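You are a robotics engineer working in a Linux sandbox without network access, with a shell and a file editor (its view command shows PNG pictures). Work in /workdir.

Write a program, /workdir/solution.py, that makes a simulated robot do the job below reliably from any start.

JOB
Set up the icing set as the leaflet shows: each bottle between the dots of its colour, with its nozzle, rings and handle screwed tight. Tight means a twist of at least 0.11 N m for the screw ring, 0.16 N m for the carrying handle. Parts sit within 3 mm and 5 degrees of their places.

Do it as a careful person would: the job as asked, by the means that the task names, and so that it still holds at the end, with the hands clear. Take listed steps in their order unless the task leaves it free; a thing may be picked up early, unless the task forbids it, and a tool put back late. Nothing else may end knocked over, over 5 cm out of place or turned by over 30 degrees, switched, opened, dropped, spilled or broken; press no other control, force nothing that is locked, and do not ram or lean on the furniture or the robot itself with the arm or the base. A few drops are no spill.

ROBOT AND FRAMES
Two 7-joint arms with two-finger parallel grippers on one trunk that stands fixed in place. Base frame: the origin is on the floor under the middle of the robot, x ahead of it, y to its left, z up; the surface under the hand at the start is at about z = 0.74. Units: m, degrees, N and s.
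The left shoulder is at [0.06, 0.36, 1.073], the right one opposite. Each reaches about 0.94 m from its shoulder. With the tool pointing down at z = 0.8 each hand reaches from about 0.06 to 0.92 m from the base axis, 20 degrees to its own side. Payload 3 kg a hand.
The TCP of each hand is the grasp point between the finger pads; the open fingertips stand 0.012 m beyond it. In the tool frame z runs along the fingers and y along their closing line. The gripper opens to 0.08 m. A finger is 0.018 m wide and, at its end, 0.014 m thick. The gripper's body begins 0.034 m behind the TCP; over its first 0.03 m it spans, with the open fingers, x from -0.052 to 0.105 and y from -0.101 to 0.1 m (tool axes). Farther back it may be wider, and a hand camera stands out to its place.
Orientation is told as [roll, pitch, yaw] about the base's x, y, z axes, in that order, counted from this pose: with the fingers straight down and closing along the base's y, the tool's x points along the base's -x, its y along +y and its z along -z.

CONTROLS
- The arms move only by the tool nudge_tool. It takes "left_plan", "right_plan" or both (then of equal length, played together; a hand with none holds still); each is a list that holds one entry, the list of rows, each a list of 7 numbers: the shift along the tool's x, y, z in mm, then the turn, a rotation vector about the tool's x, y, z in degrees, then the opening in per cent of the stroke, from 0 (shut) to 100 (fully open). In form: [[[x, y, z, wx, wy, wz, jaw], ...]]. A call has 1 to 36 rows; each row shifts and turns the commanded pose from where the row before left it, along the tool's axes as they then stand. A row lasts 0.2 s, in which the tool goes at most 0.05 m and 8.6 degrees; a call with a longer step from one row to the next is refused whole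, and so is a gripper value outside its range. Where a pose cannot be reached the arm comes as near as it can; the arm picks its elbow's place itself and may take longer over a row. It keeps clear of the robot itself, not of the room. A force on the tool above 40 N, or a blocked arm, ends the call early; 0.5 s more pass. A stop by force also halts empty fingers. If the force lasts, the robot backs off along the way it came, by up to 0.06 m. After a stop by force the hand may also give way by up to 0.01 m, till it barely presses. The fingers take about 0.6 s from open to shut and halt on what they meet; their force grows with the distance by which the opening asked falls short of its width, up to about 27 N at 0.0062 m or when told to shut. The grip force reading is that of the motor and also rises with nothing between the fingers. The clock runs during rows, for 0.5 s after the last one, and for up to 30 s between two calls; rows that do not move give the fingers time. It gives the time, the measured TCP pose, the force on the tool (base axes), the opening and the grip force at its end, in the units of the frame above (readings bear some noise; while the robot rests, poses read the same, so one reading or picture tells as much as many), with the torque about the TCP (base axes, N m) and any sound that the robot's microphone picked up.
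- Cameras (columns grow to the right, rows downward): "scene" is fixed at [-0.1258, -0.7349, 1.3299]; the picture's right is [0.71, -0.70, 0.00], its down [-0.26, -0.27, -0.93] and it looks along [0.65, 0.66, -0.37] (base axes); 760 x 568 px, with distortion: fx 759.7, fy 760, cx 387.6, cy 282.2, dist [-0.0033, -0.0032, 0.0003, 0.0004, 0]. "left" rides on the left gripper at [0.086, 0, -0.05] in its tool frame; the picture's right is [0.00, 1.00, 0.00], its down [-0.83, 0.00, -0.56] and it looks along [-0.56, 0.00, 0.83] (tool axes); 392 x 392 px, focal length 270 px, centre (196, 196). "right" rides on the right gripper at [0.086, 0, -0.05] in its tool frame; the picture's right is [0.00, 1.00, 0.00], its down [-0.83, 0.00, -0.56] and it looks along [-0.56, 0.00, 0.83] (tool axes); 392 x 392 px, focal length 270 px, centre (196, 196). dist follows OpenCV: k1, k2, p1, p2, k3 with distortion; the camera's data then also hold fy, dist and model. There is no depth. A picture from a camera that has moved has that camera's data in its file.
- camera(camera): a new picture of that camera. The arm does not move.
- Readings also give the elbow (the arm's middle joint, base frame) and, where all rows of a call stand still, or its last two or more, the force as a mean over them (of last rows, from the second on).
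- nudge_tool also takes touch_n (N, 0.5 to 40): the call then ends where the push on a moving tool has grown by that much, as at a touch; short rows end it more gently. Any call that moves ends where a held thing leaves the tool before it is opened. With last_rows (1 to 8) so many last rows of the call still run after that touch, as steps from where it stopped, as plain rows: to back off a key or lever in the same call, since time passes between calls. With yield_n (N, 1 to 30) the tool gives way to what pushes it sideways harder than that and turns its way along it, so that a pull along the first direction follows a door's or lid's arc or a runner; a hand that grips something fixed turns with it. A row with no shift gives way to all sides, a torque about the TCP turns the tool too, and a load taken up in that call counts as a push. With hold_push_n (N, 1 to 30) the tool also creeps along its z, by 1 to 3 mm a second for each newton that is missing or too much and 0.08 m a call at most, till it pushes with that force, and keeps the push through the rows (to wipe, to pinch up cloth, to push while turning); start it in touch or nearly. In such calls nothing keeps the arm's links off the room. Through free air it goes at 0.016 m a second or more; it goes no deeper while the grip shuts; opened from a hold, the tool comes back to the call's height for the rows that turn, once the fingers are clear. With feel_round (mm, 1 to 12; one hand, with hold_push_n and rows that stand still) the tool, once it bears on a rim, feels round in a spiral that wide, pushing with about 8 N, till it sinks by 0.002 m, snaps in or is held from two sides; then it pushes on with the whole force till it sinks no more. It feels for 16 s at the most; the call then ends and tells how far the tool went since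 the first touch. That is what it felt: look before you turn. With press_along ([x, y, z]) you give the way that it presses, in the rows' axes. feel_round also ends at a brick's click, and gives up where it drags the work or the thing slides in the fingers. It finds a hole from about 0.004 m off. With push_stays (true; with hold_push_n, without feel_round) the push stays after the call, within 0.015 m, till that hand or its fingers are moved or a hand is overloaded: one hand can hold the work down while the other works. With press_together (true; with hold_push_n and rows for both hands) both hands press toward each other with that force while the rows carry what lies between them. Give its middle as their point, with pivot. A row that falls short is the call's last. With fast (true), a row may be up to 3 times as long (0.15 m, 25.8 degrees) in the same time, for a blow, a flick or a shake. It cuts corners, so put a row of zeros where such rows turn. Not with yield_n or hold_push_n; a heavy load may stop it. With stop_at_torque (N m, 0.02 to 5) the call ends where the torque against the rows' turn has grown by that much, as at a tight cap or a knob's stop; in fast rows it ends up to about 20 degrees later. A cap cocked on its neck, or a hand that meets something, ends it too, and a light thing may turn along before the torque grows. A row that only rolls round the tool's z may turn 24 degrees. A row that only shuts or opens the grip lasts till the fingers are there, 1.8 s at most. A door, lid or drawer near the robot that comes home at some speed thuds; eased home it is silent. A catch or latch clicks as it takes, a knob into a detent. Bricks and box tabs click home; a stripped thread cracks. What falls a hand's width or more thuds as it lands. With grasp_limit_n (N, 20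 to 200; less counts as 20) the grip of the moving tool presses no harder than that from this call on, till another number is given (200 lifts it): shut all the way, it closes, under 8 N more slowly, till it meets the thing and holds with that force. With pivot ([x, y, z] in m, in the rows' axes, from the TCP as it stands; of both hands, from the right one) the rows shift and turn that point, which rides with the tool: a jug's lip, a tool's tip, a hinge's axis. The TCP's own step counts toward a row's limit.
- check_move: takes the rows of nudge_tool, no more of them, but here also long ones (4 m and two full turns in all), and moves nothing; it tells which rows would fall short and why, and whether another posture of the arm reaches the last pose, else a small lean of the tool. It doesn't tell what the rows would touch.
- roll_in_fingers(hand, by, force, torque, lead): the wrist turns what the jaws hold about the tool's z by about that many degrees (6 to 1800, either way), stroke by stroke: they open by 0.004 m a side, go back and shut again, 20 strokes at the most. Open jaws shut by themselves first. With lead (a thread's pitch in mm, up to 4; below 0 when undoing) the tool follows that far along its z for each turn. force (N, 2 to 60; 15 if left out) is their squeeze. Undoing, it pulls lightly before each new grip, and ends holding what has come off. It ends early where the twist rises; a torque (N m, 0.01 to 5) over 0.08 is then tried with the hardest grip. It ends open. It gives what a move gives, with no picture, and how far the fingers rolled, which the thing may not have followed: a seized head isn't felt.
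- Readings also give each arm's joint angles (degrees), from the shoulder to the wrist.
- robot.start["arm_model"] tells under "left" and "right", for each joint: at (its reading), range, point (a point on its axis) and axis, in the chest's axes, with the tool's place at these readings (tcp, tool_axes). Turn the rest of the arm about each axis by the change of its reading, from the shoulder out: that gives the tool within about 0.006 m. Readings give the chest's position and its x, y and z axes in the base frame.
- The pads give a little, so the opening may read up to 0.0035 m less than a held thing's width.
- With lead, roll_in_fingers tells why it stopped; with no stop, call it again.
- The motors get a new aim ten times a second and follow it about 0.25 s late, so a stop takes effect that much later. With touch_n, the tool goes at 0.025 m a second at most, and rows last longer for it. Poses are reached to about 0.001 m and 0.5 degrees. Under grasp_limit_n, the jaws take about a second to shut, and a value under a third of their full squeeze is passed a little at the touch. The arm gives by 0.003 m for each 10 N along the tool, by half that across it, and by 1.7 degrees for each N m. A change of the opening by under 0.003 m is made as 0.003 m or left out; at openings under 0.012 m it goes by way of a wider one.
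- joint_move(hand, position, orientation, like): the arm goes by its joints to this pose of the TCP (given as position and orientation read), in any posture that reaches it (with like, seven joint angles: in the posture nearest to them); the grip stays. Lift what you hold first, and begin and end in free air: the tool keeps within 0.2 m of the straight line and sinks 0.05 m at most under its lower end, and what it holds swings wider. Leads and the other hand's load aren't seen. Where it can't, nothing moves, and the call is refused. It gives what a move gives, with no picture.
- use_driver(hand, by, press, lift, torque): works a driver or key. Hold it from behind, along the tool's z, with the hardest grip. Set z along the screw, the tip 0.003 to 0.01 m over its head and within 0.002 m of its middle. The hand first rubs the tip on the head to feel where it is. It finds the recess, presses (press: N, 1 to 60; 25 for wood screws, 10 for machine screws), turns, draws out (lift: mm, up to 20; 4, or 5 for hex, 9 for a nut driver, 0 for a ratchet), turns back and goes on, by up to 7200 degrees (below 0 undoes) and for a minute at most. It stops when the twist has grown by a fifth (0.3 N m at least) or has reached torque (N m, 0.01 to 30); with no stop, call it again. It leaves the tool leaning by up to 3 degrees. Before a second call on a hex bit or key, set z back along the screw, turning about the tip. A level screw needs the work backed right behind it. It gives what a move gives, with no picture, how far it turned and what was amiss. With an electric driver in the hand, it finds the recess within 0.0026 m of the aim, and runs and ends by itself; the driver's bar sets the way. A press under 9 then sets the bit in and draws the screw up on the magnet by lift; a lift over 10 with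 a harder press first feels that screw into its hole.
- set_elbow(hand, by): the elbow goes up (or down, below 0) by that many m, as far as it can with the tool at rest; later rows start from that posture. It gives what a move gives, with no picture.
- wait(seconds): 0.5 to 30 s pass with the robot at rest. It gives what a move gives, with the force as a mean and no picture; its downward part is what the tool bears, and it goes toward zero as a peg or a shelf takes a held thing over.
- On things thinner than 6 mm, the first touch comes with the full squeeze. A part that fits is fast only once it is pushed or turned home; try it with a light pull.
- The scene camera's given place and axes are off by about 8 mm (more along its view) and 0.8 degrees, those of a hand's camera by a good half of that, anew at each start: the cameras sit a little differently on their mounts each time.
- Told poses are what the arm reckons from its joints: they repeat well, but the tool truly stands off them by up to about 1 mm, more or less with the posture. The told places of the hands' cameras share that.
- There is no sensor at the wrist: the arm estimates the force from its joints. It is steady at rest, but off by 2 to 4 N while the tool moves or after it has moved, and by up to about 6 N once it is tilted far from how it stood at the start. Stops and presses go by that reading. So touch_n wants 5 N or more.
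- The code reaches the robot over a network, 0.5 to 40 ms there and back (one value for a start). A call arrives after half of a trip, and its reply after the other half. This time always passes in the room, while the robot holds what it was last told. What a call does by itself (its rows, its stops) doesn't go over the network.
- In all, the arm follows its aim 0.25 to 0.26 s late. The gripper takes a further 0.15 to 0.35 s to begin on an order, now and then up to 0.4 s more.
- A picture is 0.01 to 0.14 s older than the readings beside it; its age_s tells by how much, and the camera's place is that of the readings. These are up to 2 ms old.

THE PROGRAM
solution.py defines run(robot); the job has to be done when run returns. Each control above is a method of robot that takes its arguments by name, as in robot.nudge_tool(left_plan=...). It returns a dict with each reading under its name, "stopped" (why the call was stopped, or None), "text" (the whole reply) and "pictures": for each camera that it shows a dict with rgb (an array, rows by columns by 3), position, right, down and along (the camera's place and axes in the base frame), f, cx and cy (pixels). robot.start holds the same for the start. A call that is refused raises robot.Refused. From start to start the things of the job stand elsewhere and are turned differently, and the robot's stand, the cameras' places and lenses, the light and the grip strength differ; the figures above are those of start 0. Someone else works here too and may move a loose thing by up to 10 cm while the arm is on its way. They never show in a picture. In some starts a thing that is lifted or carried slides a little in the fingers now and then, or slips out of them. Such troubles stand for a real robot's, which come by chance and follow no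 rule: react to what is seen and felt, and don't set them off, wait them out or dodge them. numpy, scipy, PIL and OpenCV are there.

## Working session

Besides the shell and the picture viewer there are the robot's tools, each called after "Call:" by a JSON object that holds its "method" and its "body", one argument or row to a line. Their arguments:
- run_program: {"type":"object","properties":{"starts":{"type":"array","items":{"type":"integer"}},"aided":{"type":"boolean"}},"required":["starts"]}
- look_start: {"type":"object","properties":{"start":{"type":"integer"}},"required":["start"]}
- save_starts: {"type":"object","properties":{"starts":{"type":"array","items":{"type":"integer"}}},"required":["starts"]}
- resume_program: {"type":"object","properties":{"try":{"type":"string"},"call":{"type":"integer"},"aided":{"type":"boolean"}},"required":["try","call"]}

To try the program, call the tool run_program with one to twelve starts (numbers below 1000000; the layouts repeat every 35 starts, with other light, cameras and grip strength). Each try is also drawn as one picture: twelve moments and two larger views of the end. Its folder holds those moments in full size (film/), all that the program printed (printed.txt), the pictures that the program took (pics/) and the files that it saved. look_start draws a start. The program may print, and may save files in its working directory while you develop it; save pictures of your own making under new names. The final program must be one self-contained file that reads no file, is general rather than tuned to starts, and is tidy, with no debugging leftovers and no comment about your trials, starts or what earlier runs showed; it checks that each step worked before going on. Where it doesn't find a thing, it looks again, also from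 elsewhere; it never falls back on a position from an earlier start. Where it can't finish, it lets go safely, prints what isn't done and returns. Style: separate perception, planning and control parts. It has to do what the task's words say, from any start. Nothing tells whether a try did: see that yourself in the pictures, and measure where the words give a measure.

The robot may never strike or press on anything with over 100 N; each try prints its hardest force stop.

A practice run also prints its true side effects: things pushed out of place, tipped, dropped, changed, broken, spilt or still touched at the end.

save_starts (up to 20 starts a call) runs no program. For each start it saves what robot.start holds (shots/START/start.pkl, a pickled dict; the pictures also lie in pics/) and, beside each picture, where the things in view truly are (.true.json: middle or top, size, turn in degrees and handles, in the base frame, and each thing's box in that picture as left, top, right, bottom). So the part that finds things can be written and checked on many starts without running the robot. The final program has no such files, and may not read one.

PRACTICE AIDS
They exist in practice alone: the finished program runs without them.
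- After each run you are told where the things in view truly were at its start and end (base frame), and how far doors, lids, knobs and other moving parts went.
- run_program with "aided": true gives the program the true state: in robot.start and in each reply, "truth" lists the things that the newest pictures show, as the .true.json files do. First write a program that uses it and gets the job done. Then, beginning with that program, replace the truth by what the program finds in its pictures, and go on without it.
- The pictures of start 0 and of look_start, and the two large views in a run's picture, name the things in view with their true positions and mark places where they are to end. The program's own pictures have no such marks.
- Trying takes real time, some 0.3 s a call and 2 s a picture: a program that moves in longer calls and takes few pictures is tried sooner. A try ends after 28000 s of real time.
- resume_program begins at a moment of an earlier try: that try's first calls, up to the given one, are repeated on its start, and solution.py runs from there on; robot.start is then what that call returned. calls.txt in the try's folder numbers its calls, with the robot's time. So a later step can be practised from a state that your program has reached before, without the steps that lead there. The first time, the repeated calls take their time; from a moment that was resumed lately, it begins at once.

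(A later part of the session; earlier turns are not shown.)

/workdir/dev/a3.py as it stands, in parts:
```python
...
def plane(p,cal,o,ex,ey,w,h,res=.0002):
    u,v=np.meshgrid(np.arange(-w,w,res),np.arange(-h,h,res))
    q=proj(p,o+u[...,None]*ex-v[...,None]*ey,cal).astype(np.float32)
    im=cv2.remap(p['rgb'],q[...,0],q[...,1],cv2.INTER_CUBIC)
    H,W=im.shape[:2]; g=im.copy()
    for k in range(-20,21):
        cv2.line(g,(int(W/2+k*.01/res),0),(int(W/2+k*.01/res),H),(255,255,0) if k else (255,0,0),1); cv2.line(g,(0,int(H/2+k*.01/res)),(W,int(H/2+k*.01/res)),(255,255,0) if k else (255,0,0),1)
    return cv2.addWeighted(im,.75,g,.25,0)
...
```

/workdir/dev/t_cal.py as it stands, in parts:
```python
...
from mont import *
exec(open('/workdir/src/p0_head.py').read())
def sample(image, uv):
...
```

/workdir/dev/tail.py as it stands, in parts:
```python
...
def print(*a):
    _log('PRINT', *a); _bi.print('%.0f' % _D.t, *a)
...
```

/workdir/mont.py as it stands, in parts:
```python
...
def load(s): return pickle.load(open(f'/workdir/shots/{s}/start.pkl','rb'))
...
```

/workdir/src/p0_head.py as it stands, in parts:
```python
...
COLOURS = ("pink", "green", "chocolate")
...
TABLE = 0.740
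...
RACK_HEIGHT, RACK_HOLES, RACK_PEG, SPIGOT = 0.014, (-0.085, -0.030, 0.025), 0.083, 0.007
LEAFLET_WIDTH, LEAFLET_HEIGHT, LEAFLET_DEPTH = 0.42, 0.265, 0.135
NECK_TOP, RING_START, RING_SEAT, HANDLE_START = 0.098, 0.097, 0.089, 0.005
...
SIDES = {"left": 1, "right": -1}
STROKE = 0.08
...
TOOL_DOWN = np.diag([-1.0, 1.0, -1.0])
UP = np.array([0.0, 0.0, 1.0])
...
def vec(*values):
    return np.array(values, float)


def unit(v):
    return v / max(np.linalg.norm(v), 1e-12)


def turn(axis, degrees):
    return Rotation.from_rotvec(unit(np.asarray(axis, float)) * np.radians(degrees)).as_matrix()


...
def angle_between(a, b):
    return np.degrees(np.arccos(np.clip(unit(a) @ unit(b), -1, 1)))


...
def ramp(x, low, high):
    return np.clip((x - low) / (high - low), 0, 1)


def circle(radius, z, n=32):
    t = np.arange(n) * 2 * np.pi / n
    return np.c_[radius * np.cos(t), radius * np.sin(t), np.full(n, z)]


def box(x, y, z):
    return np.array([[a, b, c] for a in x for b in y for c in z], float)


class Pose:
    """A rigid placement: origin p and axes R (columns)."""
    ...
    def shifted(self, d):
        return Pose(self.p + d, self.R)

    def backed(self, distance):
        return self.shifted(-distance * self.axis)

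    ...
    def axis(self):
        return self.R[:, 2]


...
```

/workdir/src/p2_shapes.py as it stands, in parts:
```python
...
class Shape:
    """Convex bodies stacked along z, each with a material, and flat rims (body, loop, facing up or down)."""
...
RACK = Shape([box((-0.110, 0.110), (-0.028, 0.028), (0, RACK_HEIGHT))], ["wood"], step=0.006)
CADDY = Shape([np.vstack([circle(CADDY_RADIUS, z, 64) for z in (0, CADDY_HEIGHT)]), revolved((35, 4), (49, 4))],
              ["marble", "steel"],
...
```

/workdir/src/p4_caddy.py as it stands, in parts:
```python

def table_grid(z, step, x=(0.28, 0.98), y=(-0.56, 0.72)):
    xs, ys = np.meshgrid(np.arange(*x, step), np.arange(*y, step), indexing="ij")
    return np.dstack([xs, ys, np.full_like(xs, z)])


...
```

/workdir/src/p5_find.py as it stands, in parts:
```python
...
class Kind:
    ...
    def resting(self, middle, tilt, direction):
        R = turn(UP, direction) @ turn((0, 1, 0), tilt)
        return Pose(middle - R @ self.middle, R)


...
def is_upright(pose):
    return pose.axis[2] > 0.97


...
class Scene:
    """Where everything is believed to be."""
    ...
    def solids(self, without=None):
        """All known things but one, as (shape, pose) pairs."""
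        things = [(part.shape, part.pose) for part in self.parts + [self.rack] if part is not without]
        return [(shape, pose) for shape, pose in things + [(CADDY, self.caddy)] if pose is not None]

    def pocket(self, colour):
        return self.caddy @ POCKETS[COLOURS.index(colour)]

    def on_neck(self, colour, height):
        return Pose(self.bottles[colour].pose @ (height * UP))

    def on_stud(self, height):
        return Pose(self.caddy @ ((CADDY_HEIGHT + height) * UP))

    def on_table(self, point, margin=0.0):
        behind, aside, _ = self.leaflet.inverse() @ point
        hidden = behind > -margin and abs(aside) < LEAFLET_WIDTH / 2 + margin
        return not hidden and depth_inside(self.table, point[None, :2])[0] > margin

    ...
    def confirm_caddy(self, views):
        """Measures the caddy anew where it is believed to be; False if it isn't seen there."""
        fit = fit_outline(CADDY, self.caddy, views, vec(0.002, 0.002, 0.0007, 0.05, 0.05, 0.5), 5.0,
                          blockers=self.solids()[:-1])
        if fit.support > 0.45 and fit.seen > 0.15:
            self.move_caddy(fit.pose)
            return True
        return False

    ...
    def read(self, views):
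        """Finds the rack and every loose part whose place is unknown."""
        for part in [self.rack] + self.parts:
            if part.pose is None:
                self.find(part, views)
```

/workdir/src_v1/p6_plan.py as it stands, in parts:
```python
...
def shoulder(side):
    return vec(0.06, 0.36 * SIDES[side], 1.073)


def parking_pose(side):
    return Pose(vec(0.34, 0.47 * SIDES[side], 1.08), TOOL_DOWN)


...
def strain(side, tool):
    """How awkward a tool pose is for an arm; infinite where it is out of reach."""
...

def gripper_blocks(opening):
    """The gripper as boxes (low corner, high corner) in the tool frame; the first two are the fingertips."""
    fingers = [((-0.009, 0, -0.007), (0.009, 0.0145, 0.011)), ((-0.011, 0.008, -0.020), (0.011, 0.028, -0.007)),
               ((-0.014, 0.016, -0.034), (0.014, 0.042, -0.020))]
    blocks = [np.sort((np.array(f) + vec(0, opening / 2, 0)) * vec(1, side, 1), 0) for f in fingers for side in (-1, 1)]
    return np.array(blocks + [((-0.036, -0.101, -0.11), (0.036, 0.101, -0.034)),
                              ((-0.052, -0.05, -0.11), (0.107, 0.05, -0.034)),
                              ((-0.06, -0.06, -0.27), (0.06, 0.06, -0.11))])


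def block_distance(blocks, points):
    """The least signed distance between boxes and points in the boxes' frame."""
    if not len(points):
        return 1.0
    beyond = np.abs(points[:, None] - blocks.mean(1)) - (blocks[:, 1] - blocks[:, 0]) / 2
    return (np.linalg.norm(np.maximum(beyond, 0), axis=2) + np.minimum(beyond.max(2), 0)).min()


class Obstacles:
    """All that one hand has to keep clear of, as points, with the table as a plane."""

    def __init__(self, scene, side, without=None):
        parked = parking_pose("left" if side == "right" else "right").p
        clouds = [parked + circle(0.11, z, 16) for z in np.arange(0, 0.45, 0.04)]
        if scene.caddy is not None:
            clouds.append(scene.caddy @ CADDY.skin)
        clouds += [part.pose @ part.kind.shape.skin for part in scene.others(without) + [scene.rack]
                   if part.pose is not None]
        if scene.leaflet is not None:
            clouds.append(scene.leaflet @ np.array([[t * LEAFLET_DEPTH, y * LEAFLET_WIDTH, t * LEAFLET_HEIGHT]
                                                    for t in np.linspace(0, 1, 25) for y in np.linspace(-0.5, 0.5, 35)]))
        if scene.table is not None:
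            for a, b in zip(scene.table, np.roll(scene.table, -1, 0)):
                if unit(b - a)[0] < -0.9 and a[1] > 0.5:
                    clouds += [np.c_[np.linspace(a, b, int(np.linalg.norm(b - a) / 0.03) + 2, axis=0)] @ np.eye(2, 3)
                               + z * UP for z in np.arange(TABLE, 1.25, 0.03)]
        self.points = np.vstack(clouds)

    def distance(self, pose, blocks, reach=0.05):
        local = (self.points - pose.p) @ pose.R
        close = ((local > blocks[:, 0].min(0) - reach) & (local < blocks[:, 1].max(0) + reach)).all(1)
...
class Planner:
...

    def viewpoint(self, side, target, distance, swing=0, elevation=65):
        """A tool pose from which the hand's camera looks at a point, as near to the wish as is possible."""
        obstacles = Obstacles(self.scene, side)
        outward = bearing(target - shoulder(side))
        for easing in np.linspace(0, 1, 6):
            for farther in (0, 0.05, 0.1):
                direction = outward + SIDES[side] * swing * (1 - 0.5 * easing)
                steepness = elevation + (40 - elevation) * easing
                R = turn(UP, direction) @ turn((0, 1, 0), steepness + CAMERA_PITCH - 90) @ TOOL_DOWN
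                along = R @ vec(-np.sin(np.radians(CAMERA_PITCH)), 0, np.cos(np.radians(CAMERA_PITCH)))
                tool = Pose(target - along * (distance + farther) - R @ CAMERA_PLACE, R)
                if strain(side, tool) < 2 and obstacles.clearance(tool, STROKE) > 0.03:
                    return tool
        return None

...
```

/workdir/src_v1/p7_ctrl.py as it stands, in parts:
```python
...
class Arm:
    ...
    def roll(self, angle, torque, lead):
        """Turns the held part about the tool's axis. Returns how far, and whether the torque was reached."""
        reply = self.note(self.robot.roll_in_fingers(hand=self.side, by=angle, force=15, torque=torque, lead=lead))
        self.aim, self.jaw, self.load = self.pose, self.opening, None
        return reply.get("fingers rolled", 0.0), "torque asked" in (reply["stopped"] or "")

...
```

```bash
cd /workdir && python - <<'EOF'
def sub(f,a,b,n=1):
    s=open(f).read(); assert a in s,(f,a); open(f,'w').write(s.replace(a,b) if n==0 else s.replace(a,b,n))
sub('src/p2_shapes.py','CADDY = Shape(','''LEAFLET = Shape([np.vstack([box((x,), (-LEAFLET_WIDTH / 2, LEAFLET_WIDTH / 2), (z,))
                            for x, z in ((0, 0), (0.135, 0.265), (0.195, 0))])], ["card"], step=0.014)
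CADDY = Shape(''')
sub('src/p0_head.py','LEAFLET_WIDTH, LEAFLET_HEIGHT, LEAFLET_DEPTH = 0.42, 0.265, 0.135','LEAFLET_WIDTH = 0.42')
sub('src/p4_caddy.py','x=(0.28, 0.98)','x=(0.26, 0.94)')
sub('src/p5_find.py','''        return [(shape, pose) for shape, pose in things + [(CADDY, self.caddy)] if pose is not None]''','''        things += [(shape, pose) for shape, pose in ((CADDY, self.caddy), (LEAFLET, self.leaflet)) if shape is not without]
        return [(shape, pose) for shape, pose in things if pose is not None]''')
sub('src/p5_find.py','blockers=self.solids()[:-1])','blockers=self.solids(CADDY))')
f='src/p6_plan.py'
s=open(f).read()
a=s.index('def gripper_blocks'); b=s.index('    def viewpoint')
s=s[:a]+'''def gripper_blocks(opening):
    """The gripper as boxes (low corner, high corner) in the tool frame: fingertips, fingers, then the body."""
    fingers = [((-0.009, 0, -0.007), (0.009, 0.0145, 0.011)), ((-0.011, 0.008, -0.020), (0.011, 0.028, -0.007)),
               ((-0.014, 0.016, -0.034), (0.014, 0.042, -0.020))]
    blocks = [np.sort((np.array(f) + vec(0, opening / 2, 0)) * vec(1, side, 1), 0) for f in fingers for side in (-1, 1)]
    return np.array(blocks + [((-0.036, -0.101, -0.11), (0.036, 0.101, -0.034)),
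                              ((-0.052, -0.05, -0.11), (0.107, 0.05, -0.034)),
                              ((-0.06, -0.06, -0.27), (0.06, 0.06, -0.11))])


def block_distance(blocks, points, reach=0.035):
    """The least signed distance between boxes and points in the boxes' frame, up to reach."""
    least = reach
    for low, high in blocks:
        close = points[((points > low - least) & (points < high + least)).all(1)]
        if len(close):
            beyond = np.maximum(low - close, close - high)
            least = min(least, (np.linalg.norm(np.maximum(beyond, 0), axis=1) + np.minimum(beyond.max(1), 0)).min())
    return least


class Obstacles:
    """All that one hand has to keep clear of, as points, with the table as a plane."""

    def __init__(self, scene, side, without=None):
        parked = parking_pose("left" if side == "right" else "right").p
        clouds = [parked + circle(0.11, z, 16) for z in np.arange(0, 0.45, 0.04)]
        clouds += [pose @ shape.skin for shape, pose in scene.solids(without)]
        if scene.table is not None:
            for a, b in zip(scene.table, np.roll(scene.table, -1, 0)):
                if unit(b - a)[0] < -0.9 and a[1] > 0.5:
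                    edge = np.linspace(a, b, int(np.linalg.norm(b - a) / 0.03) + 2) @ np.eye(2, 3)
                    clouds += [edge + z * UP for z in np.arange(TABLE, 1.25, 0.03)]
        self.points = np.vstack(clouds)

    def nearby(self, pose, blocks, reach=0.035):
        """The points round some boxes, in the boxes' frame."""
        local = (self.points - pose.p) @ pose.R
        return local[((local > blocks[:, 0].min(0) - reach) & (local < blocks[:, 1].max(0) + reach)).all(1)]

    def clearance(self, tool, opening, load=None, retreat=0.0):
        """The gap between the nearest obstacle and the gripper, swept back by retreat, or its load (part, grip).

        What lies wholly below the fingertips, as the surface under a part does, doesn't count against them.
        """
        blocks = gripper_blocks(opening)
        blocks[:, 0, 2] -= retreat
        lowest = (blocks * tool.R[2]).min(1).sum(1)
        over_table = tool.p[2] + lowest - TABLE
        gap = min(over_table[2:].min() - 0.003, 1.0 if over_table[:2].min() > 0.0015 else 0.0)
        if gap > 0:
            local = self.nearby(tool, blocks)
            level = local[local @ tool.R[2] > lowest[:2].min() - 0.0012] if retreat else local
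            gap = min(gap, block_distance(blocks[2:], local), block_distance(blocks[:2], level) + 0.002)
        if load is not None:
            shape, pose = load[0].shape, tool @ load[1]
            gap = min(gap, block_distance(shape.boxes, self.nearby(pose, shape.boxes)),
                      (pose @ shape.points)[:, 2].min() - TABLE)
        return gap


class Grasp:
    """A way to hold a part: how high on its axis, at what angle to it, how far short of it, and the jaws' widths."""

    def __init__(self, height, angle, width, opening, short=0.0):
        self.height, self.angle, self.width, self.opening, self.short = height, angle, width, opening, short

    def tool(self, pose, around):
        """The tool's pose for a part at pose, turned about the part's axis by around."""
        held = Pose(self.height * UP, turn(UP, around) @ turn((0, 1, 0), self.angle) @ TOOL_DOWN)
        return pose @ held.backed(self.short)


def both_ways(*angles):
    return sorted({way * angle for angle in angles for way in (-1, 1)}, key=abs)


def grasps_for(part, pose):
    kind = part.kind.name
    if kind == "bottle":
        return ([Grasp(0.071, a, 0.0439, 0.057) for a in both_ways(0, 8, 16)] if is_upright(pose) else
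                [Grasp(0.064, a, 0.0439, 0.057) for a in both_ways(55, 68, 80, 90)])
    if kind == "ring":
        return [Grasp(0.015 + abs(a) * 0.0001, a, 0.0332, w) for w in (0.047, 0.040) for a in both_ways(0, 8, 16, 24)]
    if kind == "nozzle":
        return ([Grasp(0.0225 + abs(a) * 0.00008, a, 0.0164, w) for w in (0.034, 0.025)
                 for a in both_ways(0, 7, 14, 21, 28)] if is_upright(pose) else
                [Grasp(0.019, a, 0.0164, 0.034, 0.0075) for a in both_ways(66, 76, 86, 96)])
    return ([Grasp(0.131, a, 0.0307, 0.05) for a in both_ways(0, 10, 20, 30)] if is_upright(pose) else
            [Grasp(h, a, 0.009, 0.028) for h in (0.07, 0.085, 0.098) for a in both_ways(72, 81, 90, 99, 108)])


class Move:
    """A planned transfer: the hand, its grasp, the tool's poses for taking and placing, and the part's goal."""

    def __init__(self, cost, side, grasp, take, place, goal):
        self.cost, self.side, self.grasp, self.take, self.place, self.goal = cost, side, grasp, take, place, goal


class Planner:
    HOVER = 0.10

    def __init__(self, scene):
        self.scene = scene

    def stance(self, side, part, pose, grasp, obstacles, budget=np.inf, most_lean=180):
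        """The best way (cost, tool pose) within a budget in which a hand can hold a part at a pose and get away."""
        options = []
        for around in range(0, 360, 90 if part.kind.name == "bottle" else 10):
            tool = grasp.tool(pose, around)
            lean = angle_between(tool.axis, -UP)
            if lean <= most_lean and 0.03 * min(lean, 30) < budget:
                options.append((strain(side, tool) + 0.03 * min(lean, 30), tool))
        best = (budget, None)
        for cost, tool in sorted(options, key=lambda o: o[0]):
            if cost >= best[0] - 0.02:
                break
            cost += max(strain(side, tool.backed(self.HOVER)) - strain(side, tool), 0)
            gap = obstacles.clearance(tool, grasp.opening, retreat=self.HOVER) if cost < best[0] else 0
            if gap > 0.002:
                best = min(best, (cost + 3 * ramp(gap, 0.014, 0.002) ** 2, tool), key=lambda b: b[0])
        return best

    def plan(self, part, goals, straight=False, start=None):
        """The best transfer of a part to one of some goals (cost, pose); straight keeps the tool on its axis."""
        start = start or part.pose
        best = Move(12.0, None, None, None, None, None)
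        for side in sorted(SIDES, key=lambda s: np.linalg.norm(start.p - shoulder(s))):
            obstacles = Obstacles(self.scene, side, part)
            for grasp in grasps_for(part, start):
                if straight and grasp.angle:
                    continue
                narrow = 1.0 * (grasp.opening - grasp.width < 0.01)
                taking, take = self.stance(side, part, start, grasp, obstacles, best.cost - narrow, 45)
                for extra, goal in goals if take else ():
                    spent = narrow + taking + extra
                    placing, place = self.stance(side, part, goal, grasp, obstacles, best.cost - spent)
                    if place:
                        best = Move(spent + placing, side, grasp, take, place, goal)
        return best if best.side else None

    def free_spots(self, part, count=3):
        """Bare places on the table that both hands reach well, as (cost, point), best first."""
        things = np.vstack([pose @ shape.skin[::3] for shape, pose in self.scene.solids(part)])
        spots = []
        for point in box(np.arange(0.40, 0.66, 0.02), np.arange(-0.16, 0.3, 0.02), (TABLE,)):
            room = np.linalg.norm((things - point)[:, :2], axis=1).min()
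            if room > 0.04 and self.scene.on_table(point, 0.04):
                spots.append((2 * ramp(room, 0.13, 0.04) + 3 * np.linalg.norm(point[:2] - (0.48, 0.02)), point))
        chosen = []
        for cost, point in sorted(spots, key=lambda s: s[0]):
            if len(chosen) < count and all(np.linalg.norm(point - other) > 0.06 for _, other in chosen):
                chosen.append((cost, point))
        return chosen

    def plan_relay(self, part):
        """A transfer to a bare place: standing the part up there if it can, else laying it down handily."""
        spots = self.free_spots(part)
        move = self.plan(part, [(cost, Pose(point)) for cost, point in spots])
        if move or is_upright(part.pose):
            return move
        tilt, height, _ = part.kind.rests[1]
        lying = [(cost, part.kind.resting(point + height * UP, tilt, 180)) for cost, point in spots]
        return self.plan(part, [(cost, pose.shifted(vec(-0.04, 0, 0))) for cost, pose in lying])

'''+s[b:]
s=s.replace('obstacles.clearance(tool, STROKE) > 0.03','obstacles.clearance(tool, STROKE) > 0.028')
open(f,'w').write(s)
EOF
cd dev && cat > t_plan.py <<'EOF'
from lib import *
import json,time
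def scene_of(n):
    T=json.load(open(f'/workdir/shots/{n}/pics/000_scene.true.json'))['things']; S=Scene(); rings=list(S.rings)
    S.table=np.array([[.3,-.4],[.99,-.4],[.99,.7],[.3,.7]])
    for t in T:
        nm=t['name']; c=np.array(t['centre']); base=Pose(vec(c[0],c[1],t['foot_top_z'][0]),turn(UP,t['yaw']))
        if 'caddy' in nm: S.caddy=Pose(base.p,turn(UP,t['yaw']-90))
        elif 'leaflet' in nm: R=turn(UP,t['yaw']+90); S.leaflet=Pose(base.p-R[:,0]*.0965,R)
        elif 'rack' in nm: S.rack.pose=base
        elif 'bottle' in nm: S.bottles[nm.split()[0]].pose=base
        elif 'nozzle' in nm: [p for p in S.nozzles.values() if p.colour in nm][0].pose=Pose(base.p)
        elif 'ring' in nm: rings.pop().pose=Pose(base.p)
        elif 'handle' in nm: S.handle.pose=Pose(base.p) if t['tilt']<5 else None; S.ht=t
    return S
def d(m): return m and '%s%.1f/%d'%(m.side[0],m.cost,m.grasp.angle)
if __name__=='__main__':
  for n in map(int,sys.argv[1:]):
    S=scene_of(n); Pl=Planner(S); out=[]; t0=time.time()
    if any(p.pose is None for p in S.parts if p is not S.handle) or S.caddy is None or S.leaflet is None: print(n,'missing'); continue
    def step(part,goal,straight=False):
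        m=Pl.plan(part,[(0,goal)],straight); s=d(m)
        if m is None or m.cost>3:
            r=Pl.plan_relay(part); m2=r and Pl.plan(part,[(0,goal)],straight,r.goal); s='[%s|%s+%s]'%(s,d(r),d(m2))
        out.append(s); part.pose=goal; part.seated=True
    for c in COLOURS: step(S.bottles[c],S.pocket(c))
    for c in COLOURS: step(S.nozzles[c],S.on_neck(c,NECK_TOP-SPIGOT))
    for c in COLOURS: step(min([r for r in S.rings if not r.seated],key=lambda r:np.linalg.norm(r.pose.p-S.bottles[c].pose.p)),S.on_neck(c,RING_SEAT),True)
    if S.handle.pose: step(S.handle,S.on_stud(0),True)
    print(n,'%.0fs'%(time.time()-t0),*out,flush=True)
EOF
export OMP_NUM_THREADS=1; (python t_plan.py $(seq 0 17) > /tmp/a.txt & python t_plan.py $(seq 18 34) > /tmp/b.txt; wait); cat /tmp/a.txt /tmp/b.txt
```

```text
0 3s l0.8/8 l0.7/8 l0.6/0 l0.8/0 r0.1/0 l0.4/0 r1.5/0 r1.3/0 l1.6/0
1 7s l0.4/0 l1.2/8 l1.3/8 l0.0/0 l0.3/0 l1.7/-14 [l3.2/0|r1.5/0+None] l2.3/0 l1.6/0 r0.2/0
2 2s l0.5/8 r0.1/0 l0.4/0 r0.1/0 r0.2/0 l1.7/-21 l1.8/0 l1.5/0 r2.2/0 r0.0/0
3 2s l1.8/0 l1.1/8 l0.6/0 r0.0/0 l0.6/-7 r0.0/0 r1.4/0 l1.3/0 l1.5/0
4 2s l0.5/8 r0.6/0 l0.9/0 r1.5/-14 r0.3/0 r0.0/0 l1.4/0 r1.3/0 r1.6/0
5 3s l0.6/8 l0.6/0 l0.5/8 r0.6/-7 r0.0/0 r2.4/-14 l1.3/0 r1.3/0 l1.3/0 r0.0/0
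6 3s l0.5/8 r0.7/8 l0.6/8 r0.4/0 r0.1/0 r2.9/-21 l1.9/0 l1.5/0 l1.3/0 r0.0/0
7 4s l0.1/0 l0.5/0 l0.7/8 r0.2/0 r0.1/0 r2.4/-14 l1.3/0 l1.4/0 [r3.6/0|r1.9/-8+r1.9/0] r0.0/0
8 2s l0.6/8 l0.8/8 l0.8/8 r1.6/-14 r0.7/-7 r0.0/0 r1.3/0 l1.6/0 r1.3/0
9 2s l0.6/8 l0.6/8 l0.7/8 r0.0/0 r0.0/0 r0.1/0 l1.7/0 l1.3/0 r1.8/0
10 5s l0.2/0 l0.8/0 l0.3/0 r2.3/14 r3.0/28 r2.7/-14 l1.4/0 [None|r0.8/0+l2.0/0] l1.3/0 [None|r0.0/0+l0.1/0]
11 missing
12 4s l1.0/8 l0.7/8 l1.2/16 r0.0/0 r0.1/0 l1.5/-14 r1.4/0 r1.3/0 l1.8/0 r0.3/0
13 2s l0.6/0 l0.6/8 l0.8/0 r0.0/0 r0.0/0 r0.0/0 l1.6/0 [None|l1.7/-16+l1.8/0] r1.5/0
14 3s l0.5/8 l0.6/0 l0.7/8 r0.1/0 r0.1/0 l1.6/-14 r1.9/0 l1.4/0 r2.1/0 r0.0/0
15 missing
16 2s l0.6/8 l0.5/8 l0.4/0 r0.2/0 r0.4/0 r2.1/-14 r1.3/0 r1.9/0 r1.4/0 [None|r1.2/10+l0.0/0]
17 5s l0.1/0 l0.6/0 l0.7/8 l0.5/-7 l1.0/-14 l2.5/-21 [r3.5/0|r1.9/-8+l2.1/0] l1.6/0 l1.8/0 [None|r0.7/-10+l0.1/0]
18 2s l0.3/0 r0.1/0 l0.4/0 r0.0/0 r0.1/0 r0.1/0 r1.9/0 l1.8/0 r2.0/0
19 4s l0.6/8 l1.0/8 l0.8/8 r0.1/0 l0.1/0 l1.3/-14 r1.9/0 l1.9/0 r1.8/0 r0.0/0
20 3s l0.1/0 l0.6/8 l0.5/0 r1.0/-7 r0.9/-7 r1.6/21 r1.6/0 l1.3/0 [None|r0.5/8+l2.0/0]
21 5s l0.4/0 l0.7/8 l0.6/8 r0.9/-7 l1.6/-21 r2.5/-14 r1.5/0 l1.5/0 l1.4/0 [None|r0.0/0+l0.1/0]
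22 6s l0.9/8 l0.9/0 l1.0/8 r0.7/-7 r0.1/0 [l4.8/-28|r5.1/-21+l0.6/7] r1.5/0 l1.7/0 r1.9/0 r0.0/0
23 4s l0.7/8 r0.6/0 l0.3/0 r0.0/0 r0.1/0 l1.8/-21 r1.4/0 l1.5/0 l1.3/0 r0.0/0
24 4s l0.8/8 l0.9/8 l1.0/0 l2.0/14 l1.0/-14 l2.0/-21 r1.3/0 l1.5/0 l1.5/0 r0.0/0
25 3s l0.6/8 l0.6/8 l0.6/0 [r3.3/-21|r3.7/-21+l0.9/14] r1.7/-14 r0.0/0 l1.5/0 l1.9/0 l1.3/0
26 missing
27 4s l0.5/8 l0.7/8 l0.1/0 r1.0/-14 r1.2/-14 [r3.3/28|r1.4/14+l1.2/14] r1.8/0 l1.3/0 l1.3/0
28 missing
29 3s l0.8/8 r0.7/8 l0.9/8 r0.0/0 r0.1/0 l2.2/-21 r1.3/0 l1.8/0 l1.7/0 r0.0/0
30 6s l0.7/8 r0.6/-8 l0.4/0 r0.0/0 r0.1/0 [l3.9/-28|r5.2/-21+r0.0/0] r2.0/0 l1.3/0 l1.3/0 r0.0/0
31 3s l0.5/0 l0.7/8 l0.6/8 r1.1/14 r0.1/0 r2.5/-14 l1.4/0 r1.3/0 l1.3/0 r1.7/0
32 3s l0.7/8 l1.1/8 l0.6/8 r0.0/0 r0.0/0 r2.1/-14 r1.9/0 r1.7/0 l1.4/0 r0.0/0
33 4s l0.6/8 l0.7/8 l0.5/8 r1.7/0 r0.1/0 [None|None+None] l1.3/0 l1.4/0 l1.3/0 r0.0/0
34 missing
```

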